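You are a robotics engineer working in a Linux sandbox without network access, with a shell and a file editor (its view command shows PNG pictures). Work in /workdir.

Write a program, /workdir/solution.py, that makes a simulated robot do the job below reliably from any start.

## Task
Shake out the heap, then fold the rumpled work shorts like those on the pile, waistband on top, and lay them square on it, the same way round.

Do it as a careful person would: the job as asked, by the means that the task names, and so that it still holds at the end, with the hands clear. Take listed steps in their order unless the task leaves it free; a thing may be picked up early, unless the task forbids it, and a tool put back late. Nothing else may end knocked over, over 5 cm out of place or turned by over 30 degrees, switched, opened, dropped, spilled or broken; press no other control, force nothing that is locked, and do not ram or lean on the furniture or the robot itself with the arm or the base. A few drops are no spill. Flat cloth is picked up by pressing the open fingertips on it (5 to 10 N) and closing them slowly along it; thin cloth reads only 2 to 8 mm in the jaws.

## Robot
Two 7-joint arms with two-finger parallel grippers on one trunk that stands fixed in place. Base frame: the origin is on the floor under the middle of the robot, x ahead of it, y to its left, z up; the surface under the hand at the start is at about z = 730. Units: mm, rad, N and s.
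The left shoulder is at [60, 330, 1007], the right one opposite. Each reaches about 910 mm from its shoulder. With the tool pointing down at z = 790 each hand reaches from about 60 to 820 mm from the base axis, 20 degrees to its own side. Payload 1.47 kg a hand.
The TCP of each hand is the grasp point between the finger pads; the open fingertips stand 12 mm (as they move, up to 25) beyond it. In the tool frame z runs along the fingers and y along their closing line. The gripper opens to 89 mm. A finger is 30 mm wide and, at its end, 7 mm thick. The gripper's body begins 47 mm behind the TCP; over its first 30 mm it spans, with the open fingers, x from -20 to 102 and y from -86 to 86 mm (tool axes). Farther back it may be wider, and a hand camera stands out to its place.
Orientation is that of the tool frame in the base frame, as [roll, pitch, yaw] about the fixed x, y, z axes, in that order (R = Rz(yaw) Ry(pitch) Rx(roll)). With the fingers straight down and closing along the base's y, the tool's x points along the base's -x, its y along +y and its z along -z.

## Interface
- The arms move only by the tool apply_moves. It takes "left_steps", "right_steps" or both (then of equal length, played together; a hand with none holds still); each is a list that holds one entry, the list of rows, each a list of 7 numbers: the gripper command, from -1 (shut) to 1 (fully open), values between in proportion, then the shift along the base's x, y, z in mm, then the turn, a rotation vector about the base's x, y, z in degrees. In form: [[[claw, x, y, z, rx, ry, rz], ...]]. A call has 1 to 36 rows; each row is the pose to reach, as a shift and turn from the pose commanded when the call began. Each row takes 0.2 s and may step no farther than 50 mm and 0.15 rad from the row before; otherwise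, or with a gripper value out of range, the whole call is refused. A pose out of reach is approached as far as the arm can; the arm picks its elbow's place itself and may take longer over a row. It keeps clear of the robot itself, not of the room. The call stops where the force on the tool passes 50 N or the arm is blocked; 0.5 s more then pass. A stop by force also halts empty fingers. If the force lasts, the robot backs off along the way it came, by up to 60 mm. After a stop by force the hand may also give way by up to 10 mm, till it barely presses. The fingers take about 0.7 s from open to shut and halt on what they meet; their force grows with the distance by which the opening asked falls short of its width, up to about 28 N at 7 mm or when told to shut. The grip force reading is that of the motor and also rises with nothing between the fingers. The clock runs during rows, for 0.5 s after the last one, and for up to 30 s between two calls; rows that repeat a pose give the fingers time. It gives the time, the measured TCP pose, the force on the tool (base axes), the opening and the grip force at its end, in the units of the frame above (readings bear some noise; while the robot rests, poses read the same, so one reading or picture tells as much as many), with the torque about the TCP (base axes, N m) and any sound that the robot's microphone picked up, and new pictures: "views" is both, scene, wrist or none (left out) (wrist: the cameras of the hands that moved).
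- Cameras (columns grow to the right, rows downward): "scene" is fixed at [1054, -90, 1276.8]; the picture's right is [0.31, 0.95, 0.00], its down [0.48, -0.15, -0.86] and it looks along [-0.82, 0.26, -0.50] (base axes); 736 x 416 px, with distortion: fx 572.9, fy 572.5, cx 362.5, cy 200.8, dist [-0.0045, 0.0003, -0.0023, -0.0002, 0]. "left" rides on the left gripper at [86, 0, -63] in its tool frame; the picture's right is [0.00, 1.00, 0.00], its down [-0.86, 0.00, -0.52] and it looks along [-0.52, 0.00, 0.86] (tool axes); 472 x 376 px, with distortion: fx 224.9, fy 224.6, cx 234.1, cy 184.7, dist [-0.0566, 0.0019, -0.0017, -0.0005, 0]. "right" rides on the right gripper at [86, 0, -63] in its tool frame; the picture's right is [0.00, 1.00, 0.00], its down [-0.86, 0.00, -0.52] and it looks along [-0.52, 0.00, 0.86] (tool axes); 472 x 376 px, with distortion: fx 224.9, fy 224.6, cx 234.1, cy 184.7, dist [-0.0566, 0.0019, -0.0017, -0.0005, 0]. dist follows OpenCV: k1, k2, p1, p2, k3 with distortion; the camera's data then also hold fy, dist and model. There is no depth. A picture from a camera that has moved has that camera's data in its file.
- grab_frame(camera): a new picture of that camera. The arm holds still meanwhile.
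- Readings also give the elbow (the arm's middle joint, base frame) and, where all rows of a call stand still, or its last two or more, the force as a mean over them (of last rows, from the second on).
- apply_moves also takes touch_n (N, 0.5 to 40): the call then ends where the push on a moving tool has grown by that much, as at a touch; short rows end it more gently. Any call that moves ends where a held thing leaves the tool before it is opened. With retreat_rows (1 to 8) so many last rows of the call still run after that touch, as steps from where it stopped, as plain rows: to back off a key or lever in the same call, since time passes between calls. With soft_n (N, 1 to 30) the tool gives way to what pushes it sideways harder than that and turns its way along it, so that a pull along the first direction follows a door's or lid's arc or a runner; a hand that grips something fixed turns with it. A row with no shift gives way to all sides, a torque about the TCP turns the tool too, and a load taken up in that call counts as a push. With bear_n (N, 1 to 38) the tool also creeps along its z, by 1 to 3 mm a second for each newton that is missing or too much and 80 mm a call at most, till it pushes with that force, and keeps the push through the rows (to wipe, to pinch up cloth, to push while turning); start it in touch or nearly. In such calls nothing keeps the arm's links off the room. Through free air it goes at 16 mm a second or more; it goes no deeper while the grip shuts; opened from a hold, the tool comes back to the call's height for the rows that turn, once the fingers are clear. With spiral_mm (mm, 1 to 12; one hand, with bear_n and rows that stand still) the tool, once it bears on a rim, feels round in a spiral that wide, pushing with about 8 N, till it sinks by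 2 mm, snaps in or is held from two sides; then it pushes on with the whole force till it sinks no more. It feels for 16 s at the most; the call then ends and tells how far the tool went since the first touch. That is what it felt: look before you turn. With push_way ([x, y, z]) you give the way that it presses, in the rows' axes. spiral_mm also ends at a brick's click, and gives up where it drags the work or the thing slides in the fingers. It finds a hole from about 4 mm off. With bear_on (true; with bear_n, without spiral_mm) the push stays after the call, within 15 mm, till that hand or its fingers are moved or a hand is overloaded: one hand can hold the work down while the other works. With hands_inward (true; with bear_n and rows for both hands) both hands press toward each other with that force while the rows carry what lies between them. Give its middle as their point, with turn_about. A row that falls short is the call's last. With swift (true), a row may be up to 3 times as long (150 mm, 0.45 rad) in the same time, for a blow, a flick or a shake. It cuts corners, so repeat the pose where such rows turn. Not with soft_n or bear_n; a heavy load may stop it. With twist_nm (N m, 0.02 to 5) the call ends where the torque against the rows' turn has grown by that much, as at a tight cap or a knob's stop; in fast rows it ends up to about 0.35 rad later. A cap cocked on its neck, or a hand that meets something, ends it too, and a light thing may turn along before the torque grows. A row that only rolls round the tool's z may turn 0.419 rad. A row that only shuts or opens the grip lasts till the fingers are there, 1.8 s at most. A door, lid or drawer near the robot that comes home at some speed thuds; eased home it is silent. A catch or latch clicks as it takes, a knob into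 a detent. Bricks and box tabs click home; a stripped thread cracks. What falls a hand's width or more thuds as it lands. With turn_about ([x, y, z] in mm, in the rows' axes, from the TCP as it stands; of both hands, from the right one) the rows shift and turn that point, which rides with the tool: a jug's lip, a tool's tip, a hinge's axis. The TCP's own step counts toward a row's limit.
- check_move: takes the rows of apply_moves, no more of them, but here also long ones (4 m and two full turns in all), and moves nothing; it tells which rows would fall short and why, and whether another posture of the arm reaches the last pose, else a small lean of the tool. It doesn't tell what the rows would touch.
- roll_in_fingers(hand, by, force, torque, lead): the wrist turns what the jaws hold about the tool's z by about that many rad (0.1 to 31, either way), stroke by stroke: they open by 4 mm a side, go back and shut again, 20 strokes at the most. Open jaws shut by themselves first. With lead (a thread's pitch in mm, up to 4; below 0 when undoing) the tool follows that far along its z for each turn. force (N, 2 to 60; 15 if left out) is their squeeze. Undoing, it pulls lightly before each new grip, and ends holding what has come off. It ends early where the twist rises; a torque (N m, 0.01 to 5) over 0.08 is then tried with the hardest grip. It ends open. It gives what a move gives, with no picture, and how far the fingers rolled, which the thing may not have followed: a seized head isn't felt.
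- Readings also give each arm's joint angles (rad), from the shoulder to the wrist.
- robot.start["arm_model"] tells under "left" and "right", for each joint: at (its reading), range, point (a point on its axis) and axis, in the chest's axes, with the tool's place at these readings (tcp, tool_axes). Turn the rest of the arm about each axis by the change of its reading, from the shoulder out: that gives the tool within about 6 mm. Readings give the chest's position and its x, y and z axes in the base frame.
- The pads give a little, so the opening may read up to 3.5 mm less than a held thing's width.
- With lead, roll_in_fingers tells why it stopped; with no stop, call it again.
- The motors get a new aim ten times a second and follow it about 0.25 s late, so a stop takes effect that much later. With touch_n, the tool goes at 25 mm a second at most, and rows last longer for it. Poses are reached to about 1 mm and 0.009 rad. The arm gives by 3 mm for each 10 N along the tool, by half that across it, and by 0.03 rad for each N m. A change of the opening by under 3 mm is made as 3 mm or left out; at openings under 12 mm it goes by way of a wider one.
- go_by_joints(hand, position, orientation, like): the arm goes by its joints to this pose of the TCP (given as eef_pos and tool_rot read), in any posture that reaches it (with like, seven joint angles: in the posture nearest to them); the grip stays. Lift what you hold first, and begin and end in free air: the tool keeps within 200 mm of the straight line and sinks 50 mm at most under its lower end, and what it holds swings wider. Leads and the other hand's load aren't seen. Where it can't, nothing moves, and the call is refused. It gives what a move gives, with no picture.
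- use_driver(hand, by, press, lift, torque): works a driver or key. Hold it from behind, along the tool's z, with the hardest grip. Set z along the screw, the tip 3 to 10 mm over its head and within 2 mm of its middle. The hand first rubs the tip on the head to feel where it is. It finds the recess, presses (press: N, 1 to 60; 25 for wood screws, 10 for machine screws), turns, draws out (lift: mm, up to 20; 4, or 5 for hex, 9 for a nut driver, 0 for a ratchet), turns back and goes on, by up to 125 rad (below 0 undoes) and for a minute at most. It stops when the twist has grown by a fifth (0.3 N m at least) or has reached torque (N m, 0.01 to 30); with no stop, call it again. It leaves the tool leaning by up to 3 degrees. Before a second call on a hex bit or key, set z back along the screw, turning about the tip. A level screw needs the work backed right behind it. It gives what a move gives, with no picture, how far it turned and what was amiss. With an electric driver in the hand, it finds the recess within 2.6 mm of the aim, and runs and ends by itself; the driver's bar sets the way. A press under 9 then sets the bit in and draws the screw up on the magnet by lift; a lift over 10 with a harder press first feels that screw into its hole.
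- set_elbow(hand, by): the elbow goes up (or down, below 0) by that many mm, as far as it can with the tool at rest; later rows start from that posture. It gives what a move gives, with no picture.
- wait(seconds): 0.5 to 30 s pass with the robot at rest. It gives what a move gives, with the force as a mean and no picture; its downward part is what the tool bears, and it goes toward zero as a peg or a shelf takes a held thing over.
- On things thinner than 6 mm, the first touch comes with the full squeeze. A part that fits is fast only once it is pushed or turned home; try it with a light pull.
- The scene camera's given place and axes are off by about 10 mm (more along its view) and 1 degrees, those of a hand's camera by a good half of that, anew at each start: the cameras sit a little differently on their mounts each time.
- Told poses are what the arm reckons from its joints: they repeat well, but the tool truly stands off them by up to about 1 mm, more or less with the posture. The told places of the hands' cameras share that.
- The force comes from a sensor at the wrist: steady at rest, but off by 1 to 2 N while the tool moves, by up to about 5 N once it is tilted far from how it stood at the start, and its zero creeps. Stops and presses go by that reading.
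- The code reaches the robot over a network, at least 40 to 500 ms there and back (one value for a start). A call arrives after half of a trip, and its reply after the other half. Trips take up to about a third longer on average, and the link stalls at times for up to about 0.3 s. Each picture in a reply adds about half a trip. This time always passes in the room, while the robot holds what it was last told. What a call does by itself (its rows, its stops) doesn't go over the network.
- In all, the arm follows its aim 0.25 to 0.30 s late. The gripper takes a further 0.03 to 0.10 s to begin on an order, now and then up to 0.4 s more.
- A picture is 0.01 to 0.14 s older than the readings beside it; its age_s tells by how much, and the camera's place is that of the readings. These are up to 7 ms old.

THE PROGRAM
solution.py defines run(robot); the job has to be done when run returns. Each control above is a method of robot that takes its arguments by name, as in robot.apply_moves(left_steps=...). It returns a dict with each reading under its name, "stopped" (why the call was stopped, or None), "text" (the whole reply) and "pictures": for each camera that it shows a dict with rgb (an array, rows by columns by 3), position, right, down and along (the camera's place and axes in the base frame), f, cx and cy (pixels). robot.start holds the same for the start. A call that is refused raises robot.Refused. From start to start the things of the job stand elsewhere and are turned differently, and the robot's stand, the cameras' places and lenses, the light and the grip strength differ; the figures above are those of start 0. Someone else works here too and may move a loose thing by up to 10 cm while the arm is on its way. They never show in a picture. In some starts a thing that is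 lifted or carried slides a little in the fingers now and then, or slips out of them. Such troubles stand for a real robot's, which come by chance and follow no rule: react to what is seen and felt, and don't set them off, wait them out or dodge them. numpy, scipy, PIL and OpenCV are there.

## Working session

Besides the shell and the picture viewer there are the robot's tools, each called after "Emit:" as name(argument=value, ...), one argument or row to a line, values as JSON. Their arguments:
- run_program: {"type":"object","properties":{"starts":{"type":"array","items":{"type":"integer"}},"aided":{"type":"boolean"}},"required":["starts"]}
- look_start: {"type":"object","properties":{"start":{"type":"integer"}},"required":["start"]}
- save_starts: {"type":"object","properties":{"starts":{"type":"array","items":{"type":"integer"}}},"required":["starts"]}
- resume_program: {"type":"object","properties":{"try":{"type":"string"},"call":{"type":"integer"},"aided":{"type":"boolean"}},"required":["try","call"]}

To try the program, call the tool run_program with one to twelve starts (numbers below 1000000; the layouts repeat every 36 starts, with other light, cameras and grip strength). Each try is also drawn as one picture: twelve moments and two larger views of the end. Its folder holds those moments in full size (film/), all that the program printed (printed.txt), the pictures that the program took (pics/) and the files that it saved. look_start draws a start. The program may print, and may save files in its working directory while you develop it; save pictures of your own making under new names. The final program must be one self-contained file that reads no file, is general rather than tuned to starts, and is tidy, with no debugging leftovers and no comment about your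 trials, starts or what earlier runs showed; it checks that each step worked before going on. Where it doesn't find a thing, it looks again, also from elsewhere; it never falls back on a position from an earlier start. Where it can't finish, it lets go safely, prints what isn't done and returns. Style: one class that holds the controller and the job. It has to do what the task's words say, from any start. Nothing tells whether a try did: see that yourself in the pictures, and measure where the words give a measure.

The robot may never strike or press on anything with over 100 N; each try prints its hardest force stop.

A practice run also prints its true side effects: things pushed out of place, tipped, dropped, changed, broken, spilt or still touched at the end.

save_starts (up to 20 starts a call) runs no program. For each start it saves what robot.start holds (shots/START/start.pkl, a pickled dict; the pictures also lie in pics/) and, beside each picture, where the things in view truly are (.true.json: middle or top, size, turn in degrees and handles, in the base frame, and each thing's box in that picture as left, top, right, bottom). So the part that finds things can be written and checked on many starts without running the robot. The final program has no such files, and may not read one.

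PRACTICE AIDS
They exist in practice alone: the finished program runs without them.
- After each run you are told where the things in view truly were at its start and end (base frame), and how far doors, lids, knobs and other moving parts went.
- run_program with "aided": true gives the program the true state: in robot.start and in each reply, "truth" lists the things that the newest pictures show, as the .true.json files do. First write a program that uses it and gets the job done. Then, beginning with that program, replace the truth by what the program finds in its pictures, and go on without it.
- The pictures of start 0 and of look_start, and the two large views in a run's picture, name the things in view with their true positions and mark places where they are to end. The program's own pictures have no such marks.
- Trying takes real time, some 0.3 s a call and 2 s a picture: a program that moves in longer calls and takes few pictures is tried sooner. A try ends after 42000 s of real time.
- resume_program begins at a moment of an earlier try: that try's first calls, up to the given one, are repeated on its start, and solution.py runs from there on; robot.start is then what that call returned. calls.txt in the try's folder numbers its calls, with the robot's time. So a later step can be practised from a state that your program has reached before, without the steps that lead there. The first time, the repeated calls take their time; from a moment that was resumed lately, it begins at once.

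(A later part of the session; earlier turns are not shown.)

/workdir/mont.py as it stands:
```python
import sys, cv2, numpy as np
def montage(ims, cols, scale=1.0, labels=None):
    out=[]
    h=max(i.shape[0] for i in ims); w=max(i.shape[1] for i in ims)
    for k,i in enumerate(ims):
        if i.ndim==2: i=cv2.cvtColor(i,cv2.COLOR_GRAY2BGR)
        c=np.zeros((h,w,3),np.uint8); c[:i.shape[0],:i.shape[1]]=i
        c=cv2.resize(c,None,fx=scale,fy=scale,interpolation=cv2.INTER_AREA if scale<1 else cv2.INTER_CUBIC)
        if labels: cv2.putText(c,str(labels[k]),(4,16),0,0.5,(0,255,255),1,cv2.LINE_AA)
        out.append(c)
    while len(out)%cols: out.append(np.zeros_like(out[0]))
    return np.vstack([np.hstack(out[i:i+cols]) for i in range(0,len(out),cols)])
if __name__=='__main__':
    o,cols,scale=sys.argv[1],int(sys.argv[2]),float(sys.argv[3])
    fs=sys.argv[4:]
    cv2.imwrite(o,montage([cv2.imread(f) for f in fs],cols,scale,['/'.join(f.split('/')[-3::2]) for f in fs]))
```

View /workdir/tmp/a.png

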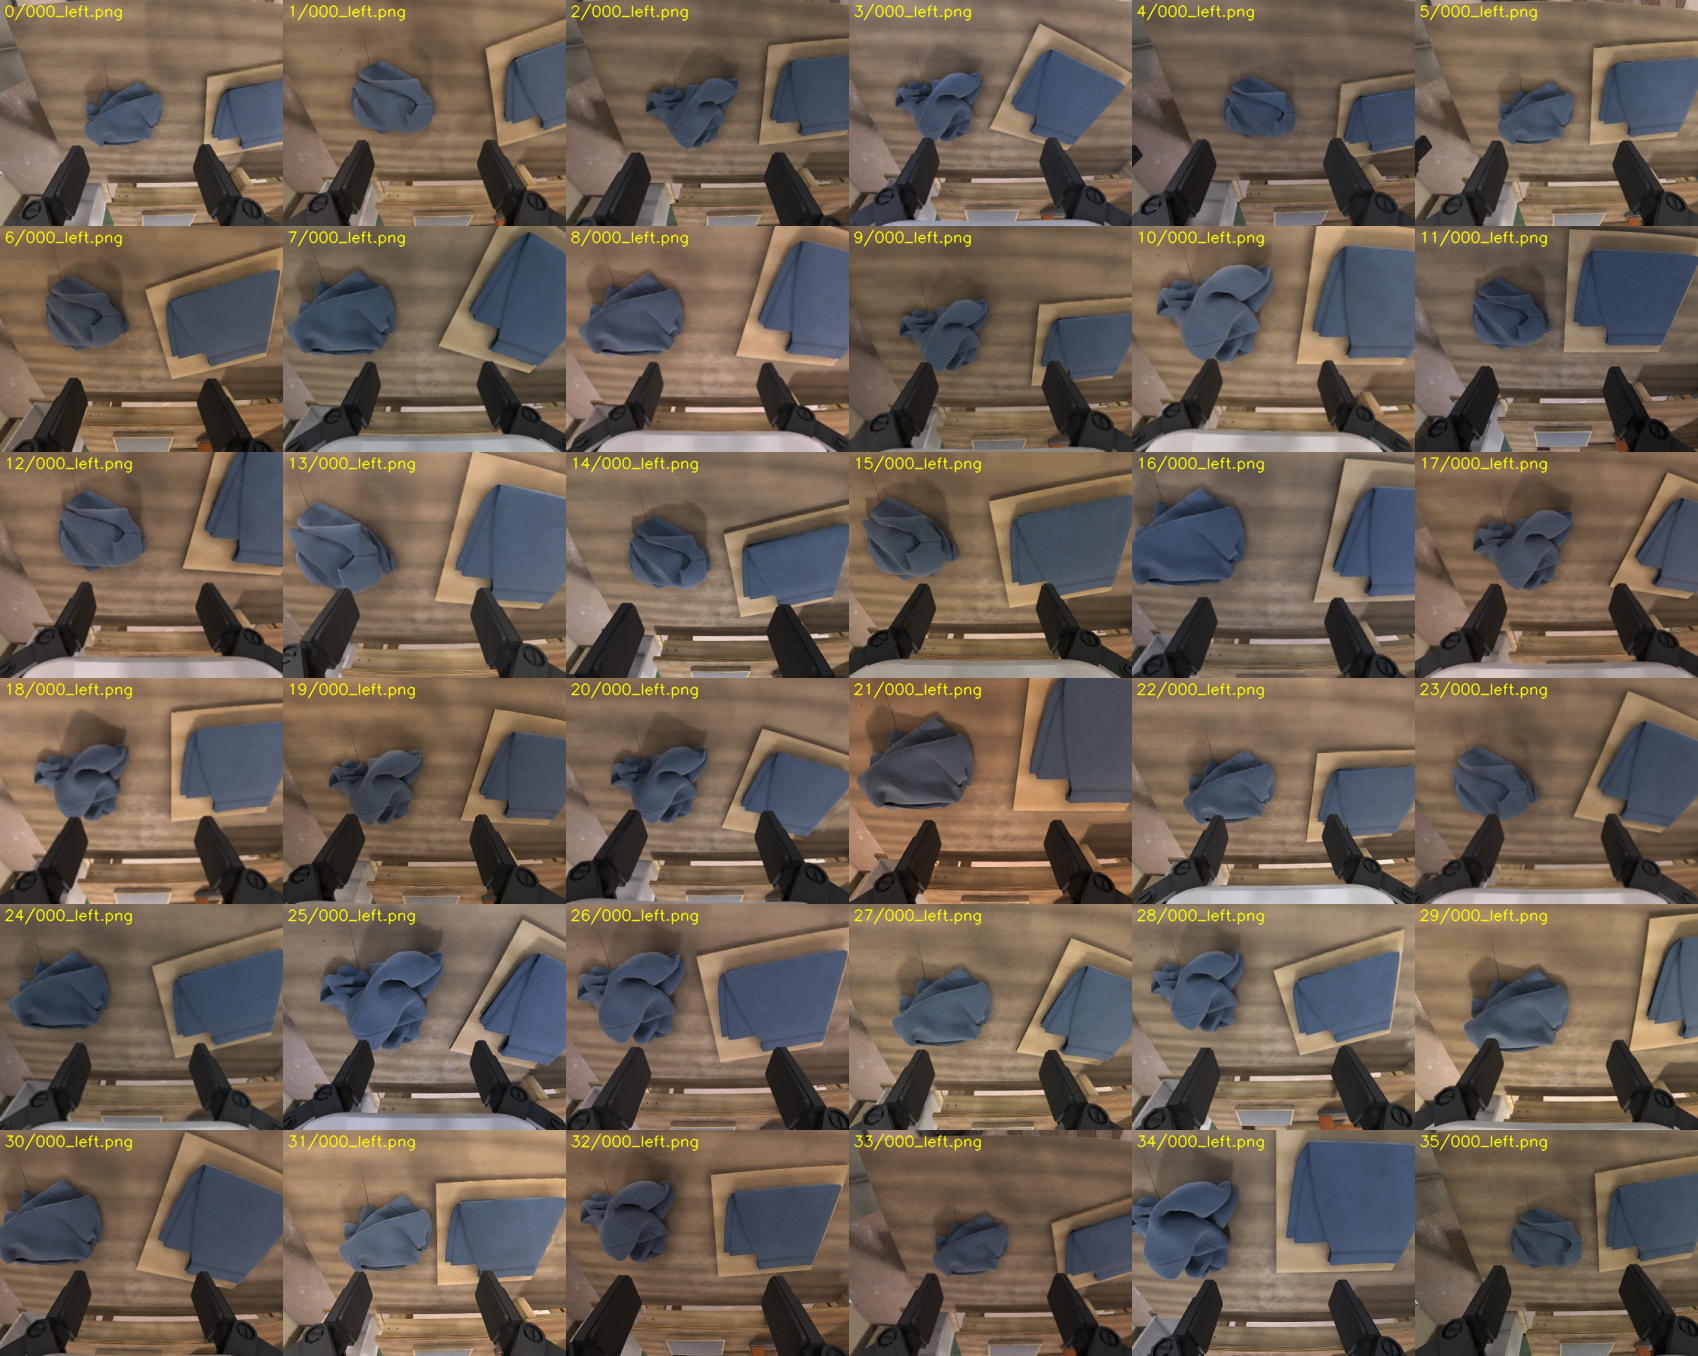

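View /workdir/tmp/b.png

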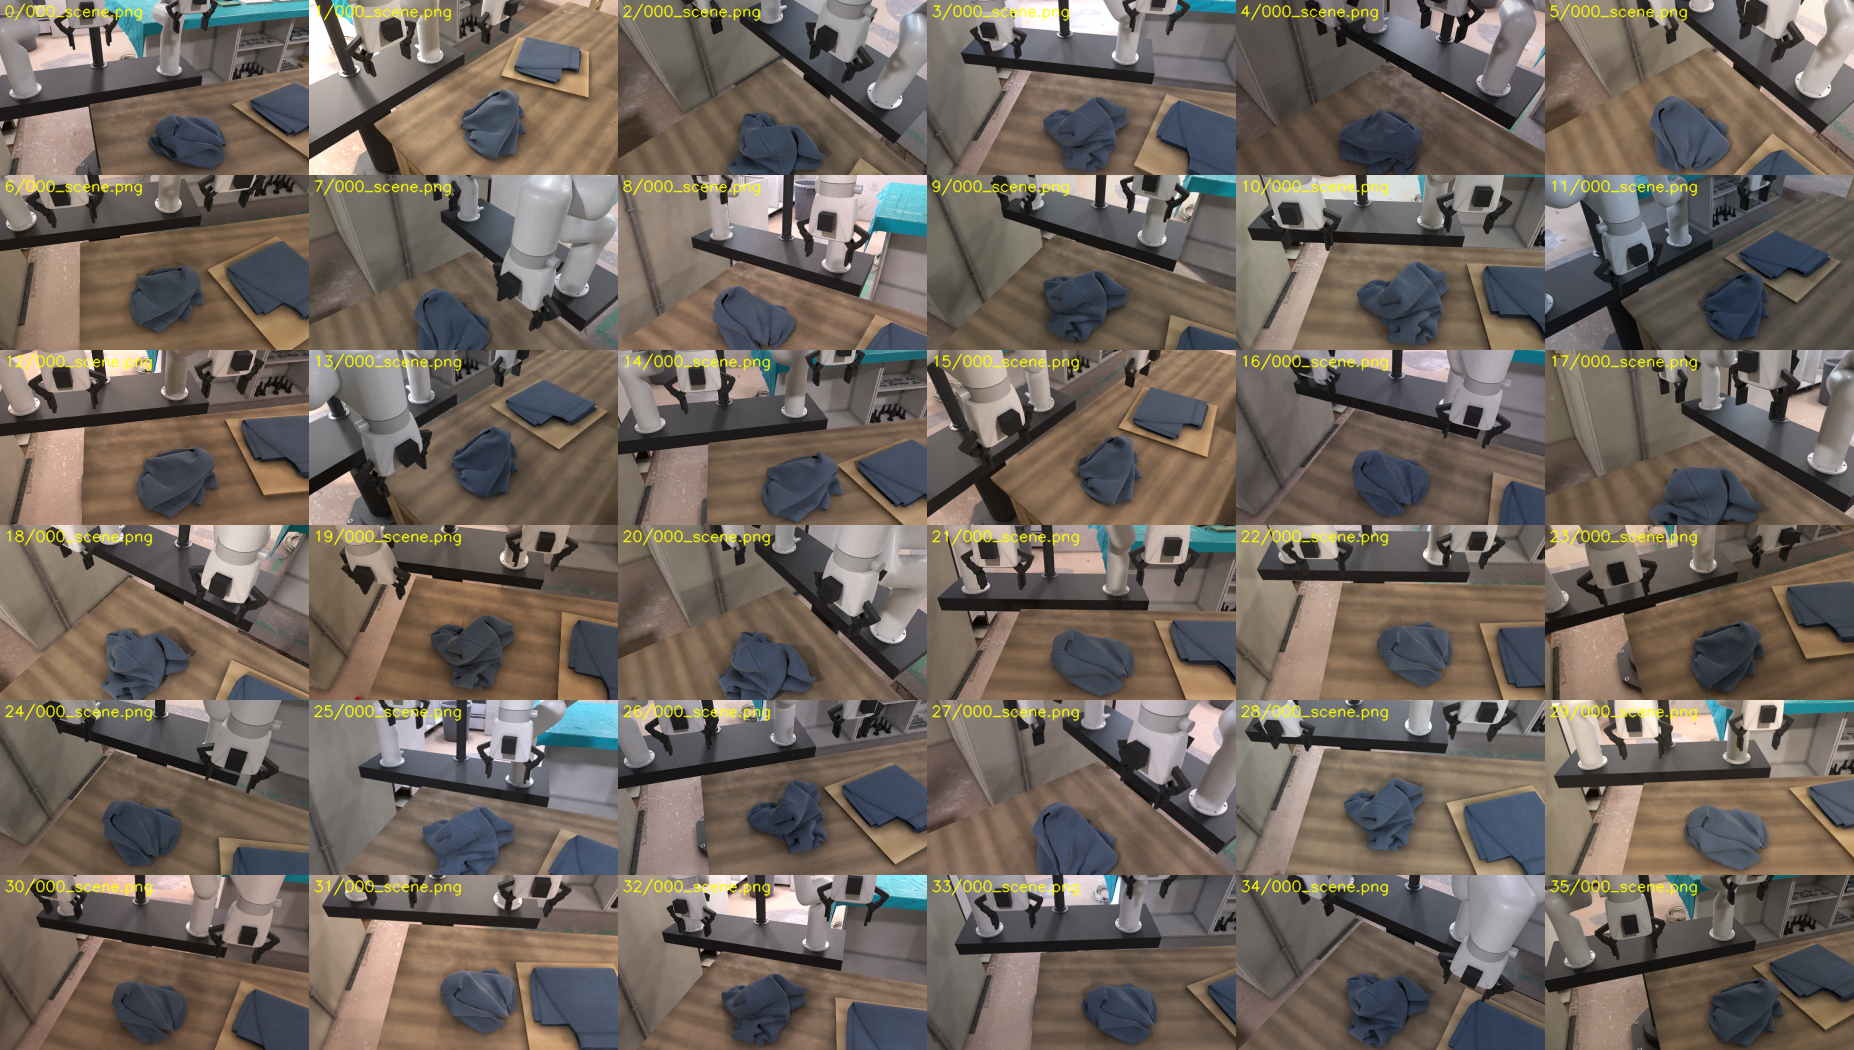

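Emit:
look_start(
  start=11,
)

```text
t: 0.0
left_eef_pos: [455.2, 352.1, 1069.2]
left_tool_rot: [-3.14, 0.0, -3.14]
left_wrist_force: [0.0, 0.0, 0.0]
left_moment: [0.0, 0.0, 0.0]
left_width: 88.9
left_finger_force: 0.0
left_joint angles: [-0.394, -0.295, 0.288, 2.037, 0.086, 1.389, 3.007]
left_elbow: [31.1, 302.3, 1302.1]
right_eef_pos: [453.3, -93.8, 998.5]
right_tool_rot: [-3.142, 0.0, -3.142]
right_wrist_force: [0.0, 0.0, 0.0]
right_moment: [0.0, 0.0, 0.0]
right_width: 88.9
right_finger_force: 0.0
right_joint angles: [0.466, -0.056, 0.072, 2.012, 0.003, 1.183, -2.604]
right_elbow: [90.0, -309.9, 1302.1]
chest position: [-0.2, -0.0, 1007.0]
chest axes: [[1.0, 0.0, 0.0], [0.0, 1.0, 0.0], [0.0, 0.0, 1.0]]
pictures: runs/004_start11/pics/000_scene.png, runs/004_start11/pics/000_right.png, runs/004_start11/pics/000_left.png
```

```bash
cd /workdir; ls runs runs/*; python3 mont.py tmp/a.png 2 2 shots/34/pics/000_left.png shots/26/pics/000_left.png;  python3 mont.py tmp/b.png 1 2 runs/*_start11/pics/000_scene.png 2>/dev/null
```

```text
runs:
003_start1
004_start11

runs/003_start1:
pics

runs/004_start11:
pics
```

View /workdir/tmp/a.png

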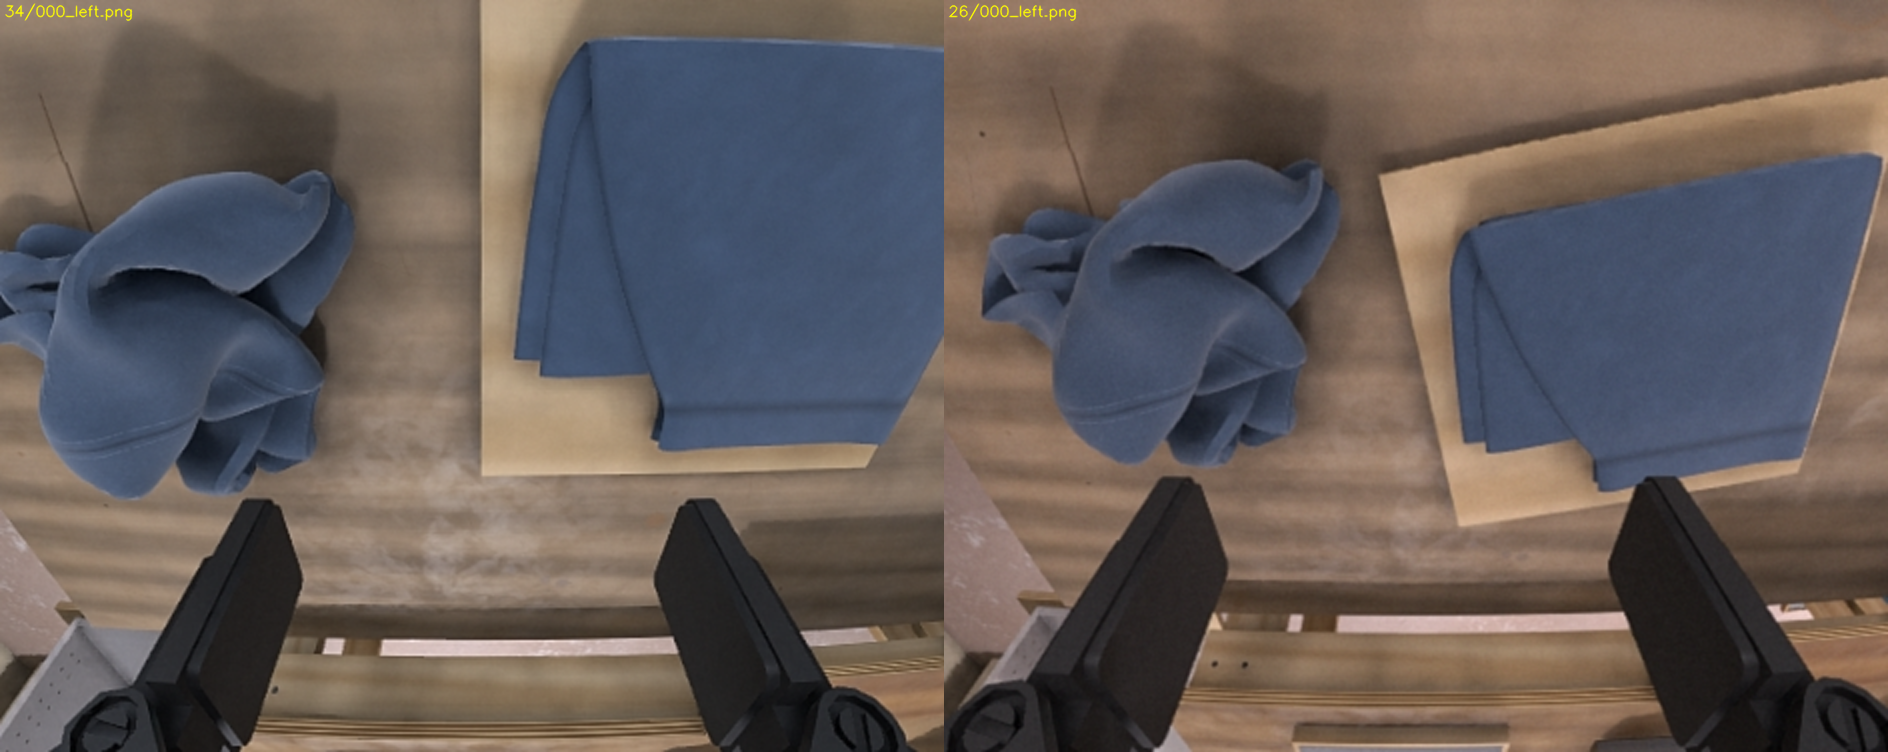

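View /workdir/tmp/b.png

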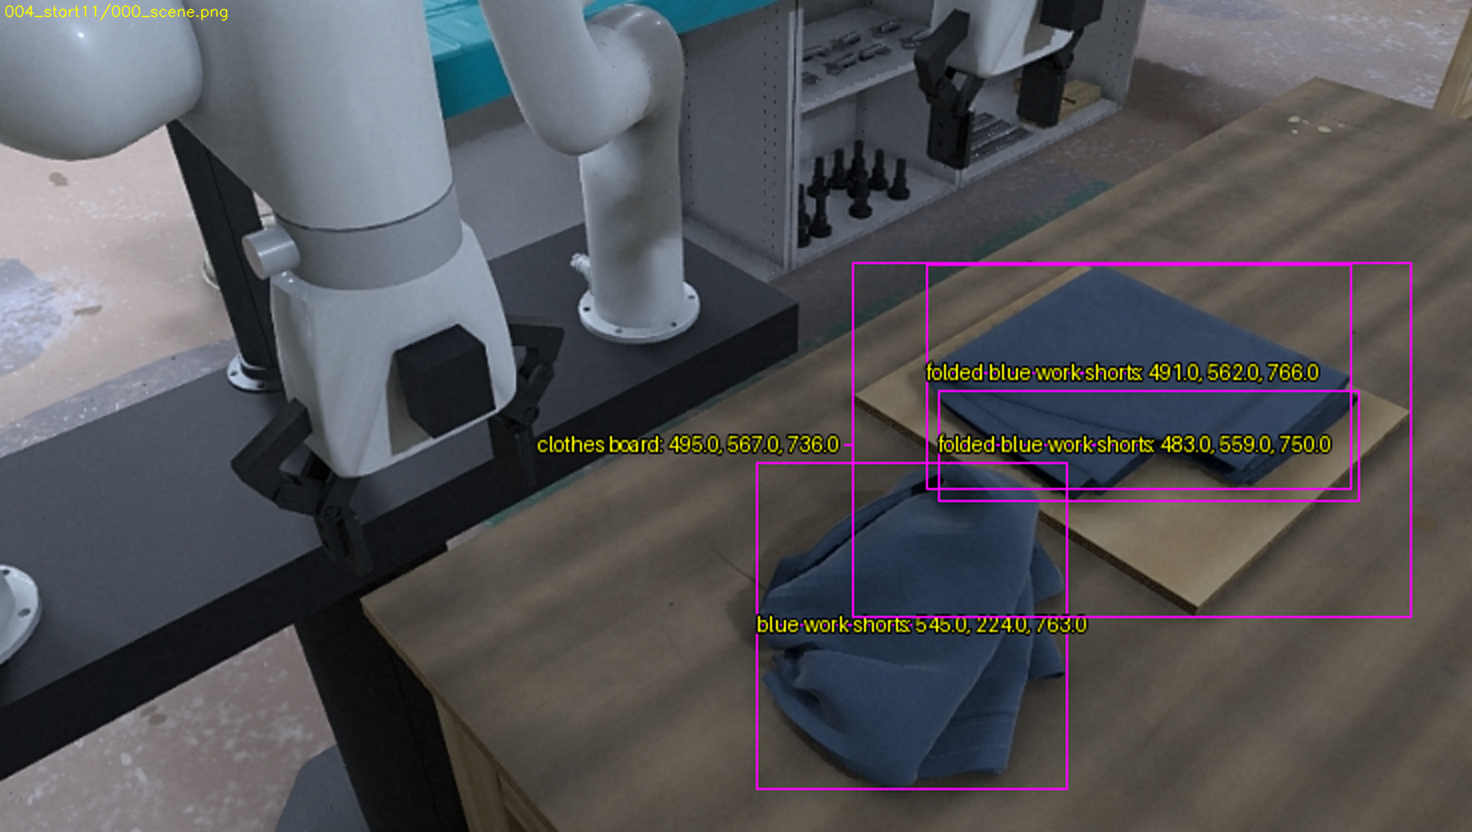

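```bash
cd /workdir; cat > lib0.py <<'E'
import numpy as np, cv2, time, pickle
from scipy.spatial.transform import Rotation as Rot
DOWN = np.diag([-1.0, 1.0, -1.0])
def ori(yaw=0.0, pitch=0.0, roll=0.0):
    return Rot.from_euler('z', yaw, degrees=True).as_matrix() @ Rot.from_euler('y', pitch, degrees=True).as_matrix() @ Rot.from_euler('x', roll, degrees=True).as_matrix() @ DOWN
class Ctl:
    def __init__(s, robot):
        s.r = robot; s.last = robot.start
        s.grip = {h: (1.0 if s.last[h+'_width'] > 20 else -1.0) for h in ('left','right')}
        s.sync()
    def sync(s):
        s.p = {h: np.array(s.last[h+'_eef_pos'], float) for h in ('left','right')}
        s.R = {h: Rot.from_euler('xyz', s.last[h+'_tool_rot']).as_matrix() for h in ('left','right')}
    def show(s, tag, t0):
        l = s.last
        print(tag, 't', l['t'], 'real %.1f' % (time.time()-t0), l['stopped'], *[(h[0], l[h+'_eef_pos'], l[h+'_wrist_force'], l[h+'_width'], l[h+'_finger_force']) for h in ('left','right')], flush=True)
    def go(s, left=None, right=None, step=45, views='none', hold=0, tag='', astep=0.14, **kw):
        goals = {h: g for h, g in (('left', left), ('right', right)) if g is not None}
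        goals = {h: (np.array(g[0] if g[0] is not None else s.p[h], float), g[1] if len(g) > 1 and g[1] is not None else s.R[h], g[2] if len(g) > 2 else s.grip[h]) for h, g in goals.items()}
        rv = {h: Rot.from_matrix(g[1] @ s.R[h].T).as_rotvec() for h, g in goals.items()}
        n = int(max(1, max(np.ceil(max(np.linalg.norm(g[0]-s.p[h])/step, np.linalg.norm(rv[h])/astep)) for h, g in goals.items())))
        fr = [(i+1)/n for i in range(n)] + [1.0]*hold
        p0 = {h: s.p[h].copy() for h in goals}; g0 = dict(s.grip)
        f0 = 0.0
        while fr:
            part, fr = fr[:36], fr[36:]
            a = {h+'_steps': [[[float(g0[h]+(g[2]-g0[h])*f)] + list(map(float, (g[0]-p0[h])*(f-f0))) + list(map(float, np.degrees(rv[h])*(f-f0))) for f in part]] for h, g in goals.items()}
            t0 = time.time()
            s.last = s.r.apply_moves(**a, views=views if not fr else 'none', **kw)
            s.show(tag, t0)
            f0 = part[-1]
            if s.last['stopped']: break
        for h, g in goals.items():
            s.p[h], s.R[h], s.grip[h] = g
        if s.last['stopped'] or 'bear_n' in kw: s.sync()
        return s.last
E
cat > body.py <<'E'
def run(robot):
    c = Ctl(robot)
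    c.go(left=([450,560,1100], ori(0,30)), right=([450,-150,1150], ori(0,30)), views='both', hold=2)
    print(c.last['text'])
    print(c.last.get('truth'))
    c.go(left=([490,560,950], ori(0,30)), views='wrist', hold=2)
    c.go(left=([450,250,1250], ori(0,30)), views='wrist', hold=2)
    c.go(left=([550,700,900], ori(-70,0)), views='wrist', hold=2)
    c.go(left=([550,450,860], ori(70,-20)), views='wrist', hold=2)
E
cat lib0.py body.py > solution.py
```

```text
(no output)
```

Emit:
run_program(
  starts=[11],
  aided=true,
)

```text
start 11: the program ran to its end; ended at 16 s after 5 calls; force stops 0; side effects: none; picture: runs/005_start11/film.png
truly, at the start (base frame, mm): blue work shorts middle [545.0, 224.0, 763.0], its own corners (two of the hem, then the upper outer ends) [[494.0, 233.0, 731.0], [499.0, 115.0, 731.0], [608.0, 102.0, 733.0], [634.0, 251.0, 733.0]], the middle of its top edge [562.0, 147.0, 731.0], 18% lying open; folded blue work shorts middle [491.0, 562.0, 766.0], turned -89.0 degrees; folded blue work shorts middle [483.0, 559.0, 750.0], turned -92.0 degrees; clothes board middle [495.0, 567.0, 736.0], turned -90.0 degrees
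truly, at the end (base frame, mm): blue work shorts middle [545.0, 224.0, 763.0], its own corners (two of the hem, then the upper outer ends) [[494.0, 233.0, 731.0], [499.0, 115.0, 731.0], [608.0, 102.0, 733.0], [634.0, 251.0, 733.0]], the middle of its top edge [562.0, 147.0, 731.0], 18% lying open; folded blue work shorts middle [491.0, 562.0, 766.0], turned -89.0 degrees; folded blue work shorts middle [483.0, 559.0, 750.0], turned -92.0 degrees; clothes board middle [495.0, 567.0, 736.0], turned -90.0 degrees
 t 2.0 real 2.9 None ('l', [450.1, 559.9, 1099.8], [0.1, 0.0, 0.1], 88.9, 0.0) ('r', [449.8, -149.8, 1149.7], [0.0, 0.3, -0.1], 88.9, 0.1)
t: 2.0
left_eef_pos: [450.1, 559.9, 1099.8]
left_tool_rot: [-3.141, -0.52, -3.14]
left_wrist_force: [0.1, 0.0, 0.1]
left_mean force: [-0.19, 0.21, 0.52]
left_moment: [0.01, -0.02, 0.0]
left_width: 88.9
left_finger_force: 0.0
left_joint angles: [-0.501, 0.367, 0.129, 1.18, -0.258, 2.075, 2.705]
left_elbow: [198.0, 398.2, 1262.0]
right_eef_pos: [449.8, -149.8, 1149.7]
right_tool_rot: [-3.14, -0.525, 3.141]
right_wrist_force: [0.0, 0.3, -0.1]
right_mean force: [-0.28, -0.26, 0.62]
right_moment: [-0.04, 0.0, 0.01]
right_width: 88.9
right_finger_force: 0.1
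right_joint angles: [0.323, 0.367, -0.003, 1.028, 0.201, 2.241, -2.738]
right_elbow: [206.1, -281.0, 1262.0]
left joints allow a turn about the tool's z of: [6.283, -0.349]
right joints allow a turn about the tool's z of: [6.109, -0.349]
chest position: [-0.2, -0.0, 1007.0]
chest axes: [[1.0, 0.0, 0.0], [0.0, 1.0, 0.0], [0.0, 0.0, 1.0]]
[{'name': 'blue work shorts', 'centre': [545.0, 224.0, 763.0], 'corners': [[424.0, 188.0, 741.0], [532.0, 90.0, 736.0], [664.0, 164.0, 740.0], [583.0, 338.0, 731.0]], 'top_z': 852.0, 'own_corners': [[494.0, 233.0, 731.0], [499.0, 115.0, 731.0], [608.0, 102.0, 733.0], [634.0, 251.0, 733.0]], 'lies_open': 0.18, 'neck': [562.0, 147.0, 731.0]}, {'name': 'folded blue work shorts', 'centre': [491.0, 562.0, 766.0], 'size': [317.0, 278.0, 16.0], 'yaw': -89.0, 'tilt': 0, 'foot_top_z': [758.0, 774.0]}, {'name': 'folded blue work shorts', 'centre': [483.0, 559.0, 750.0], 'size': [317.0, 278.0, 16.0], 'yaw': -92.0, 'tilt': 0, 'foot_top_z': [739.0, 760.0]}, {'name': 'clothes board', 'centre': [495.0, 567.0, 736.0], 'size': [360.0, 360.0, 12.0], 'yaw': -90.0, 'tilt': 0, 'foot_top_z': [730.0, 742.0]}]
 t 4.0 real 2.1 None ('l', [489.7, 560.0, 949.8], [-0.3, -0.2, 0.2], 88.9, 0.0) ('r', [449.8, -149.9, 1149.6], [0.1, 0.2, -0.3], 88.9, 0.0)
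 t 7.3 real 3.2 None ('l', [454.5, 285.7, 1216.0], [0.1, -0.1, -0.1], 88.9, 0.1) ('r', [449.9, -149.8, 1149.5], [0.3, 0.2, 0.0], 88.9, 0.1)
 t 11.8 real 4.4 None ('l', [554.5, 733.8, 867.2], [-0.3, 0.0, -0.2], 88.9, 0.0) ('r', [449.8, -149.8, 1149.6], [0.0, 0.1, -0.3], 88.9, 0.0)
 t 16.1 real 4.9 None ('l', [554.8, 507.2, 831.2], [0.0, 0.0, 0.5], 88.9, 0.1) ('r', [449.8, -150.3, 1149.7], [-0.1, 0.1, 0.0], 88.9, 0.1)
```

```bash
cd /workdir; ls -R runs | tail -50
```

```text
000_left.json
000_left.png
000_right.json
000_right.png
000_scene.json
000_scene.png

runs/005_start11:
calls.txt
film
film.png
pics
printed.txt
solution.py

runs/005_start11/film:
00_0s.png
01_0s.png
02_2s.png
03_2s.png
04_2s.png
05_7s.png
06_7s.png
07_16s.png
08_16s.png
09_16s.png
10_16s.png
11_16s.png

runs/005_start11/pics:
000_left.json
000_left.png
000_right.json
000_right.png
000_scene.json
000_scene.png
001_left.json
001_left.png
001_right.json
001_right.png
001_scene.json
001_scene.png
002_left.json
002_left.png
003_left.json
003_left.png
005_left.json
005_left.png
006_left.json
006_left.png
```

```bash
cd /workdir; cat runs/005_start11/calls.txt | cut -c1-300; R=runs/005_start11/pics; python3 mont.py tmp/a.png 3 1.35 $R/001_left.png $R/001_right.png $R/002_left.png $R/003_left.png $R/005_left.png $R/006_left.png
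cat > geo.py <<'E'
import numpy as np, cv2, json
def load(f):
    f=f.replace('.png','').replace('.json','')
    d=json.load(open(f+'.json')); d={k:(np.array(v) if isinstance(v,list) else v) for k,v in d.items()}
    d['rgb']=cv2.imread(f+'.png')[...,::-1].copy(); return d
def project(c,P):
    P=np.asarray(P,float); q=P-c['position']
    z=q@c['along']; x=q@c['right']/z; y=q@c['down']/z
    k1,k2,p1,p2,k3=c['dist']; r2=x*x+y*y; f=1+k1*r2+k2*r2**2+k3*r2**3
    xd=x*f+2*p1*x*y+p2*(r2+2*x*x); yd=y*f+p1*(r2+2*y*y)+2*p2*x*y
    u=c['f']*xd+c['cx']; v=c['fy']*yd+c['cy']
    bad=(z<=0)|(r2>4)
    return np.stack([np.where(bad,-1e4,u),np.where(bad,-1e4,v)],-1)
def ray(c,uv):
    K=np.array([[c['f'],0,c['cx']],[0,c['fy'],c['cy']],[0,0,1]])
    n=cv2.undistortPointsIter(np.asarray(uv,float).reshape(-1,1,2),K,np.asarray(c['dist'],float),None,None,(3,30,1e-8)).reshape(-1,2)
    return n[:,:1]*c['right']+n[:,1:]*c['down']+c['along']
def onplane(c,uv,z):
    d=ray(c,uv); return c['position']+d*((z-c['position'][2])/d[:,2:])
def top(c,z=730,x=(150,1000),y=(-250,900),res=1.0):
    xs=np.arange(x[1],x[0],-res); ys=np.arange(y[1],y[0],-res)
    X,Y=np.meshgrid(xs,ys,indexing='ij'); uv=project(c,np.stack([X,Y,np.full_like(X,z)],-1)).astype(np.float32)
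    return cv2.remap(c['rgb'],uv[...,0],uv[...,1],cv2.INTER_CUBIC)
def grid(im,x=(150,1000),y=(-250,900),res=1.0,step=100):
    im=im.copy()
    for a in range(int(np.ceil(x[0]/step))*step,x[1],step):
        r=int((x[1]-a)/res); cv2.putText(im,str(a),(2,r+4),0,0.4,(255,255,0),1,cv2.LINE_AA)
        for b in range(int(np.ceil(y[0]/step))*step,y[1],step):
            cv2.drawMarker(im,(int((y[1]-b)/res),r),(255,255,0),cv2.MARKER_CROSS,5)
    for b in range(int(np.ceil(y[0]/step))*step,y[1],step):
        cv2.putText(im,str(b),(int((y[1]-b)/res)-12,im.shape[0]-4),0,0.4,(255,255,0),1,cv2.LINE_AA)
    return im
E
python3 - <<'E'
from geo import *
R='runs/005_start11/pics/'
a=grid(top(load(R+'003_left'),x=(0,1100),y=(-400,1100),res=1.5),x=(0,1100),y=(-400,1100),res=1.5)
kw=dict(x=(280,720),y=(350,780),res=0.6)
b=grid(top(load(R+'002_left'),z=774,**kw),step=50,**kw)
from mont import montage
cv2.imwrite('tmp/b.png',montage([a,b],2)[...,::-1])
E
```

```text
1 2.0 s apply_moves
2 4.0 s apply_moves
3 7.3 s apply_moves
4 11.8 s apply_moves
5 16.1 s apply_moves
```

View /workdir/tmp/a.png

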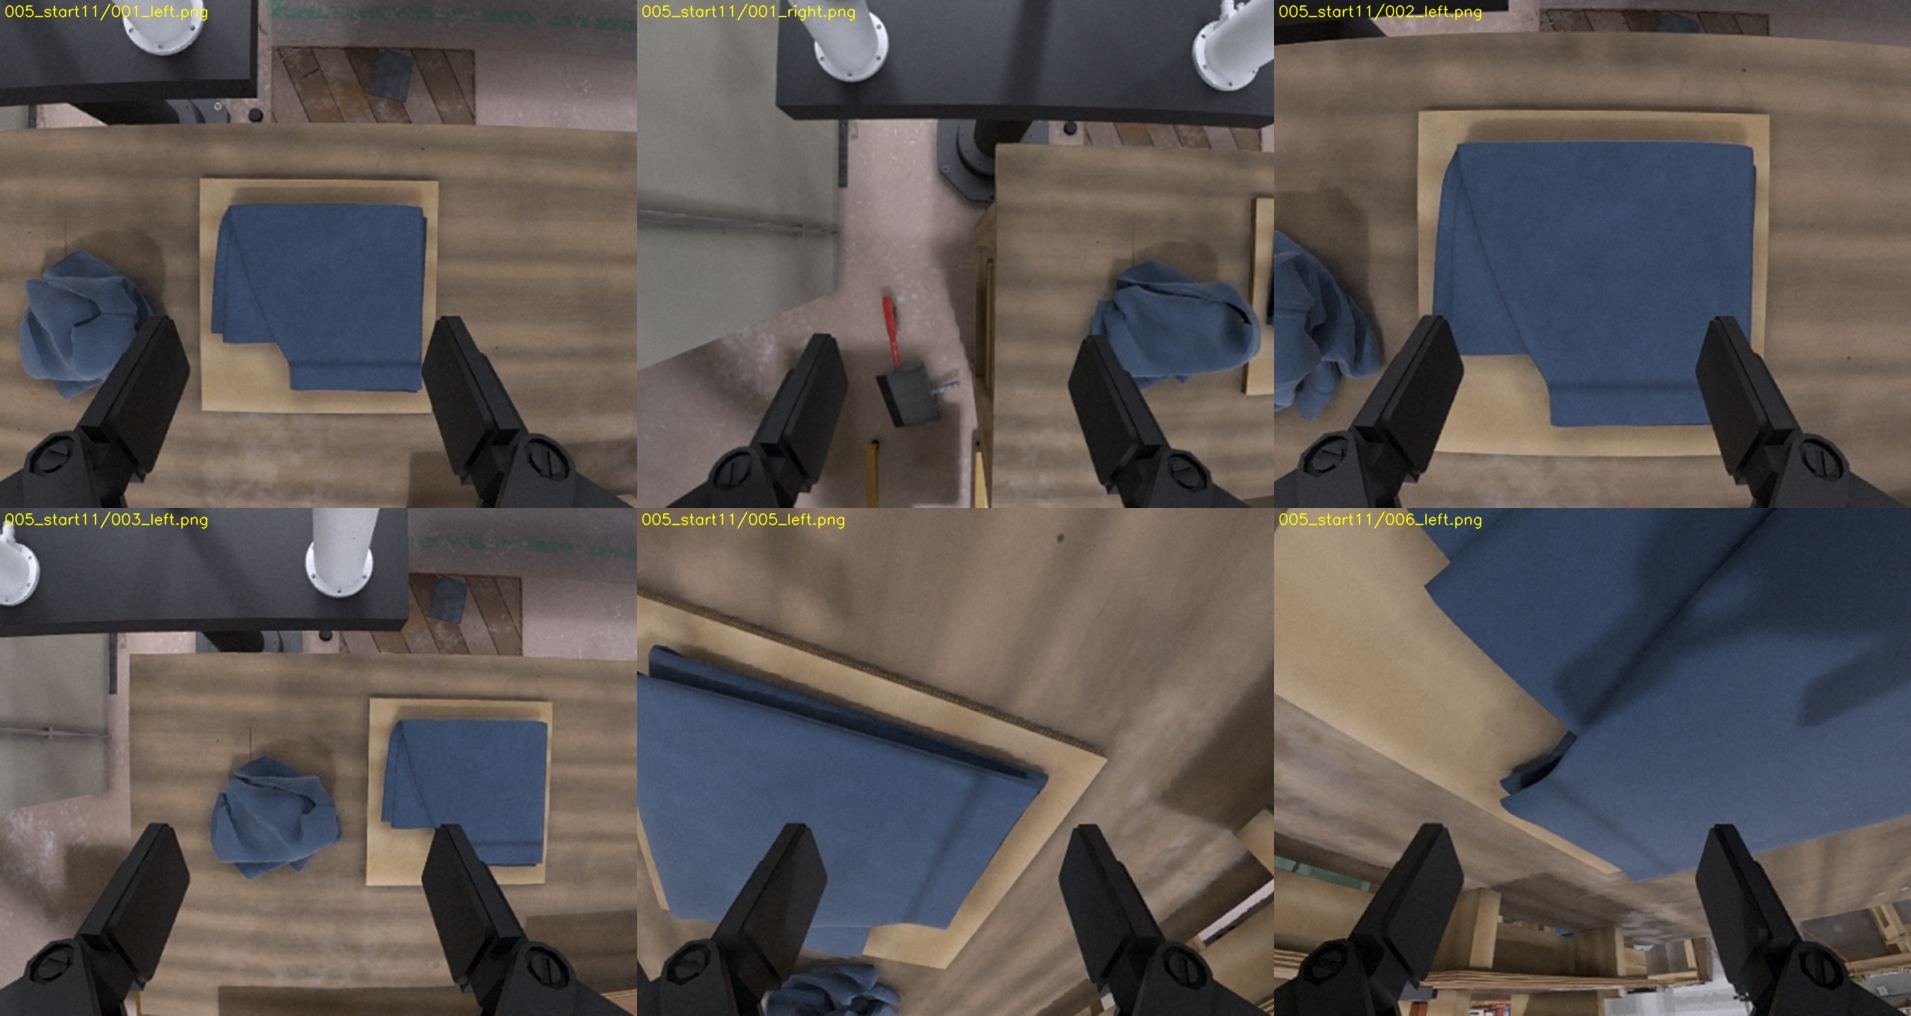

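View /workdir/tmp/b.png

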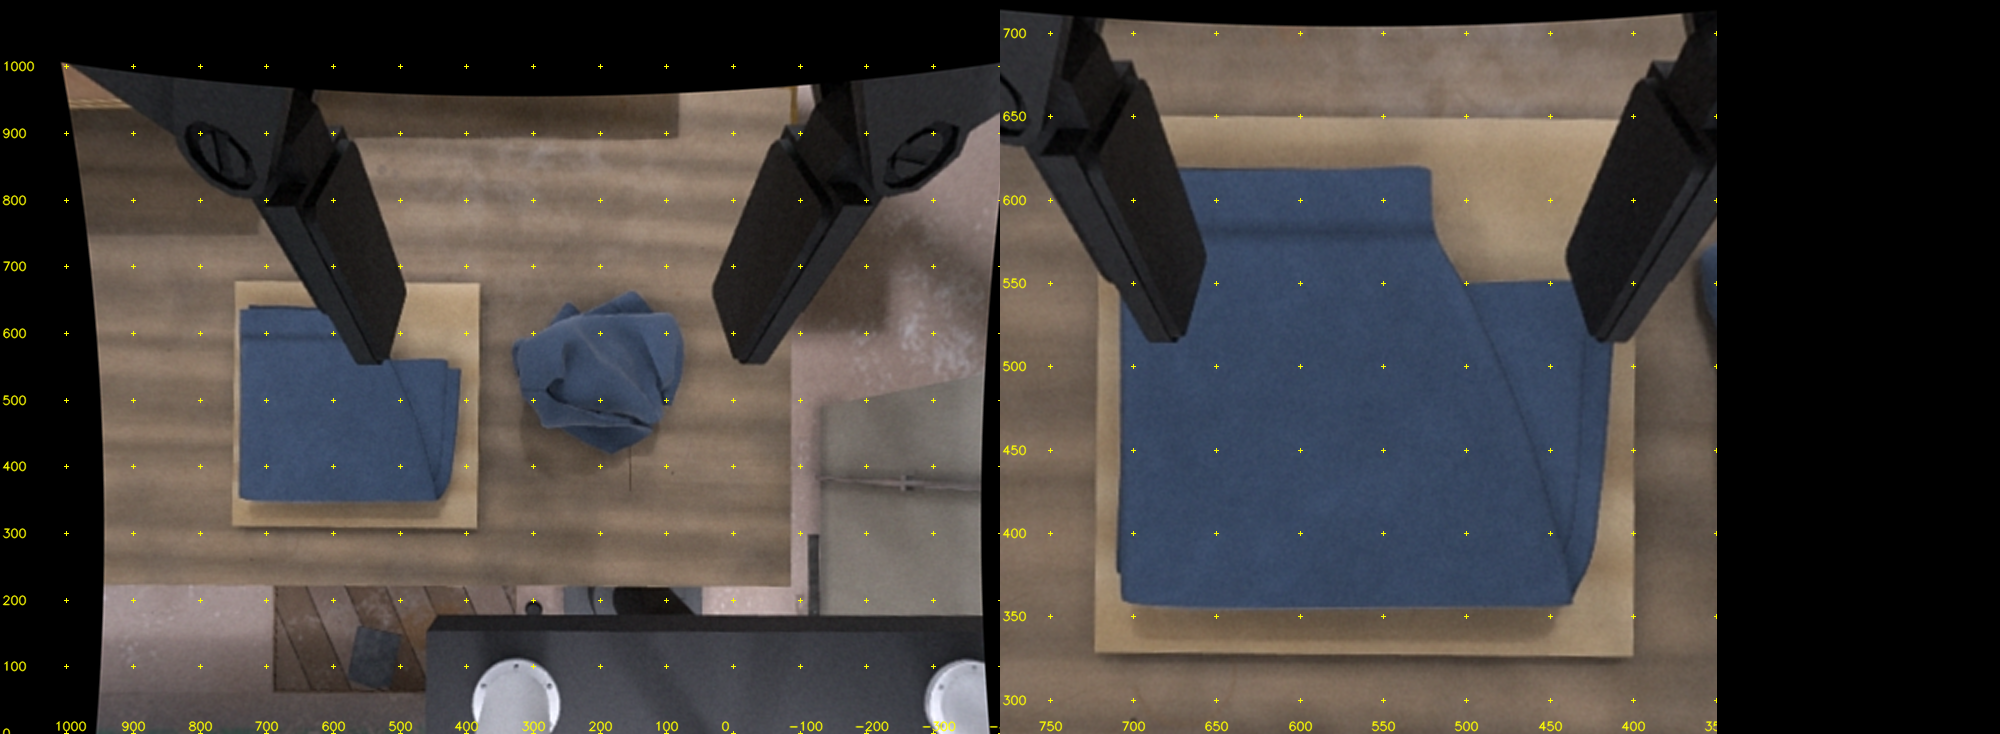

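View /workdir/runs/005_start11/film.png

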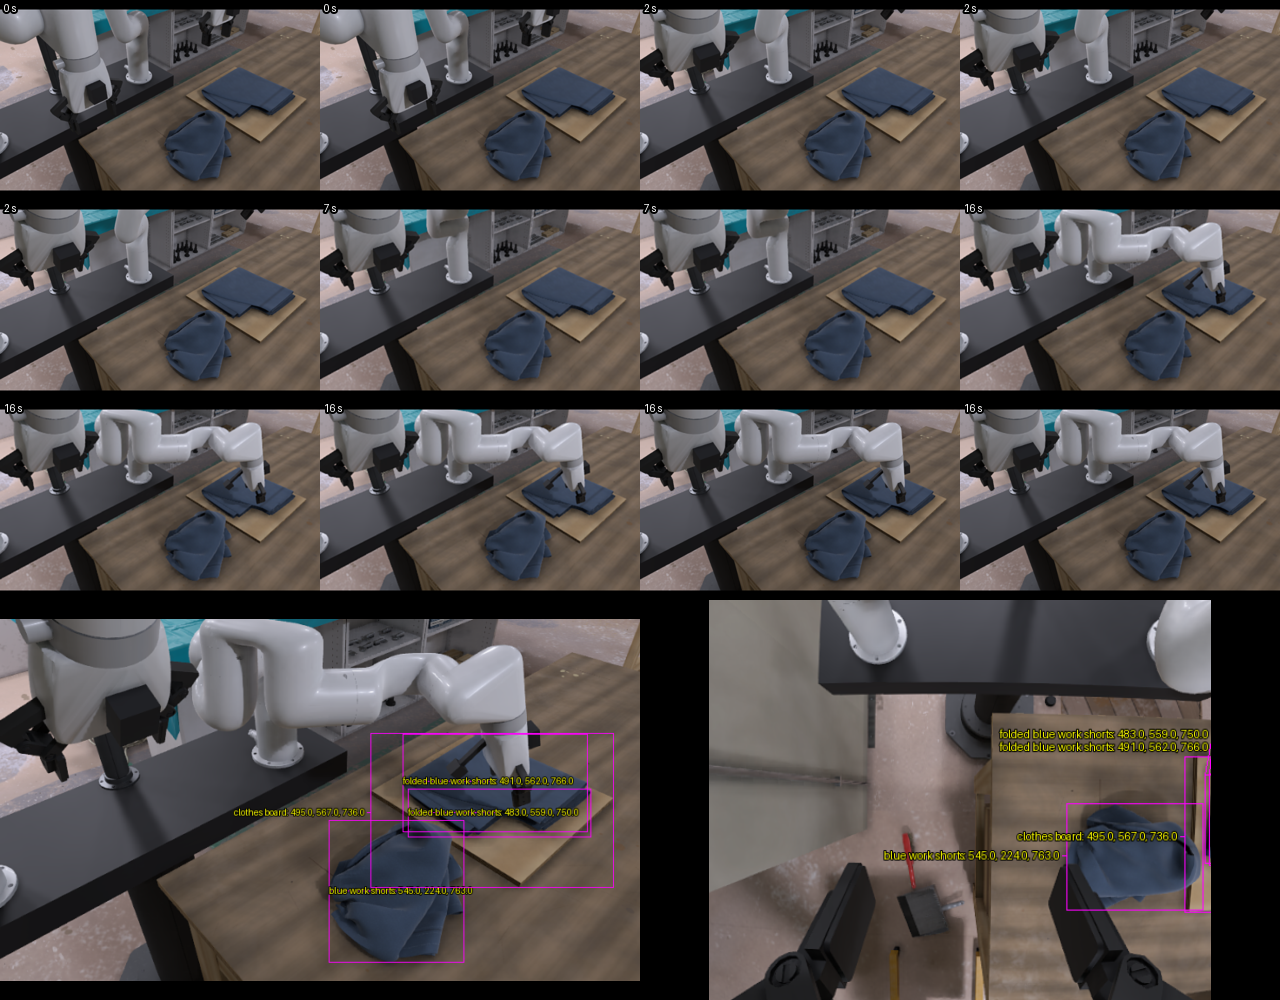

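```bash
cd /workdir
cat > kin.py <<'E'
import numpy as np, pickle
from scipy.spatial.transform import Rotation as Rot
class Arm:
    def __init__(s, m, chest=(0,0,1007.)):
        s.at=np.array(m['at']); s.lim=np.array(m['range']); s.pt=np.array(m['point'])+chest; s.ax=np.array(m['axis']); s.ax/=np.linalg.norm(s.ax,axis=1)[:,None]
        s.tcp=np.array(m['tcp'])+chest; s.R=np.array(m['tool_axes']).T
    def fk(s,q):
        R=np.eye(3); t=np.zeros(3); pts=[]; axs=[]
        for i in range(7):
            p=R@s.pt[i]+t; a=R@s.ax[i]; pts.append(p); axs.append(a)
            Q=Rot.from_rotvec(a*(q[i]-s.at[i])).as_matrix(); R=Q@R; t=Q@(t-p)+p
        return R@s.tcp+t, R@s.R, np.array(pts), np.array(axs)
if __name__=='__main__':
    s=pickle.load(open('shots/11/start.pkl','rb'))
    for h,q in (('left',[-0.501, 0.367, 0.129, 1.18, -0.258, 2.075, 2.705]),('right',[0.323, 0.367, -0.003, 1.028, 0.201, 2.241, -2.738])):
        a=Arm(s['arm_model'][h]); p,R,pts,axs=a.fk(q); print(p.round(1),Rot.from_matrix(R).as_euler('xyz').round(3))
        p,R,pts,axs=a.fk(np.zeros(7)); print(p.round(1),R.round(2)); print(pts.round(1)); print(axs.round(2)); print(a.lim)
E
python3 kin.py
cat > body.py <<'E'
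def run(robot):
    c = Ctl(robot)
    c.go(right=([380,-200,1100], ori(-60,0)))
    c.go(left=([455,352,1000], ori(-90,0)))
    c.go(left=([545,224,900], ori(-90,0)), views='both', hold=2)
    print(c.last['text'])
    c.go(left=([545,224,770],), touch_n=5, views='both')
    print(c.last['text'])
    c.go(left=(None,None,-1), views='both')
    c.go(left=([500,200,1000],), views='both')
    c.go(left=([480,200,1400],ori(-90,0,-45)), right=([400,-250,1050], ori(90,-60)), views='both', hold=3)
    print(c.last['text'])
    print(c.last['truth'][0])
E
cat lib0.py body.py > solution.py
```

```text
[ 450.   560.2 1099.9] [ 3.141 -0.519 -3.139]
[ -41.1  330.  1889.3] [[-1. -0. -0.]
 [ 0. -1. -0.]
 [-0. -0.  1.]]
[[  60.   330.  1007. ]
 [  60.   330.  1007. ]
 [  60.   330.  1300. ]
 [ 112.4  330.  1300. ]
 [  34.9  330.  1642.5]
 [  34.9  330.  1642.5]
 [ -41.1  330.  1739.5]]
[[ 0.  0. -1.]
 [-0.  1.  0.]
 [ 0.  0. -1.]
 [-0.  1.  0.]
 [ 0.  0. -1.]
 [-0.  1.  0.]
 [ 0.  0. -1.]]
[[-3.05433  3.05433]
 [-2.02458  2.05949]
 [-3.05433  3.05433]
 [-0.05236  3.15905]
 [-3.05433  3.05433]
 [-1.65806  3.10669]
 [-3.05433  3.05433]]
[ 449.9 -150.  1149.3] [-3.14  -0.526 -3.141]
[ -41.  -330.  1889.4] [[-1. -0. -0.]
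 [ 0. -1. -0.]
 [-0. -0.  1.]]
[[  60.  -330.  1007. ]
 [  60.  -330.  1007. ]
 [  60.  -330.  1300. ]
 [ 112.4 -330.  1300. ]
 [  35.  -330.  1642.6]
 [  35.  -330.  1642.6]
 [ -41.  -330.  1739.6]]
[[ 0.  0.  1.]
 [ 0.  1.  0.]
 [-0. -0.  1.]
 [ 0.  1.  0.]
 [-0. -0.  1.]
 [ 0.  1.  0.]
 [-0. -0.  1.]]
[[-3.05433  3.05433]
 [-2.02458  2.05949]
 [-3.05433  3.05433]
 [-0.05236  3.15905]
 [-3.05433  3.05433]
 [-1.65806  3.10669]
 [-3.05433  3.05433]]
```

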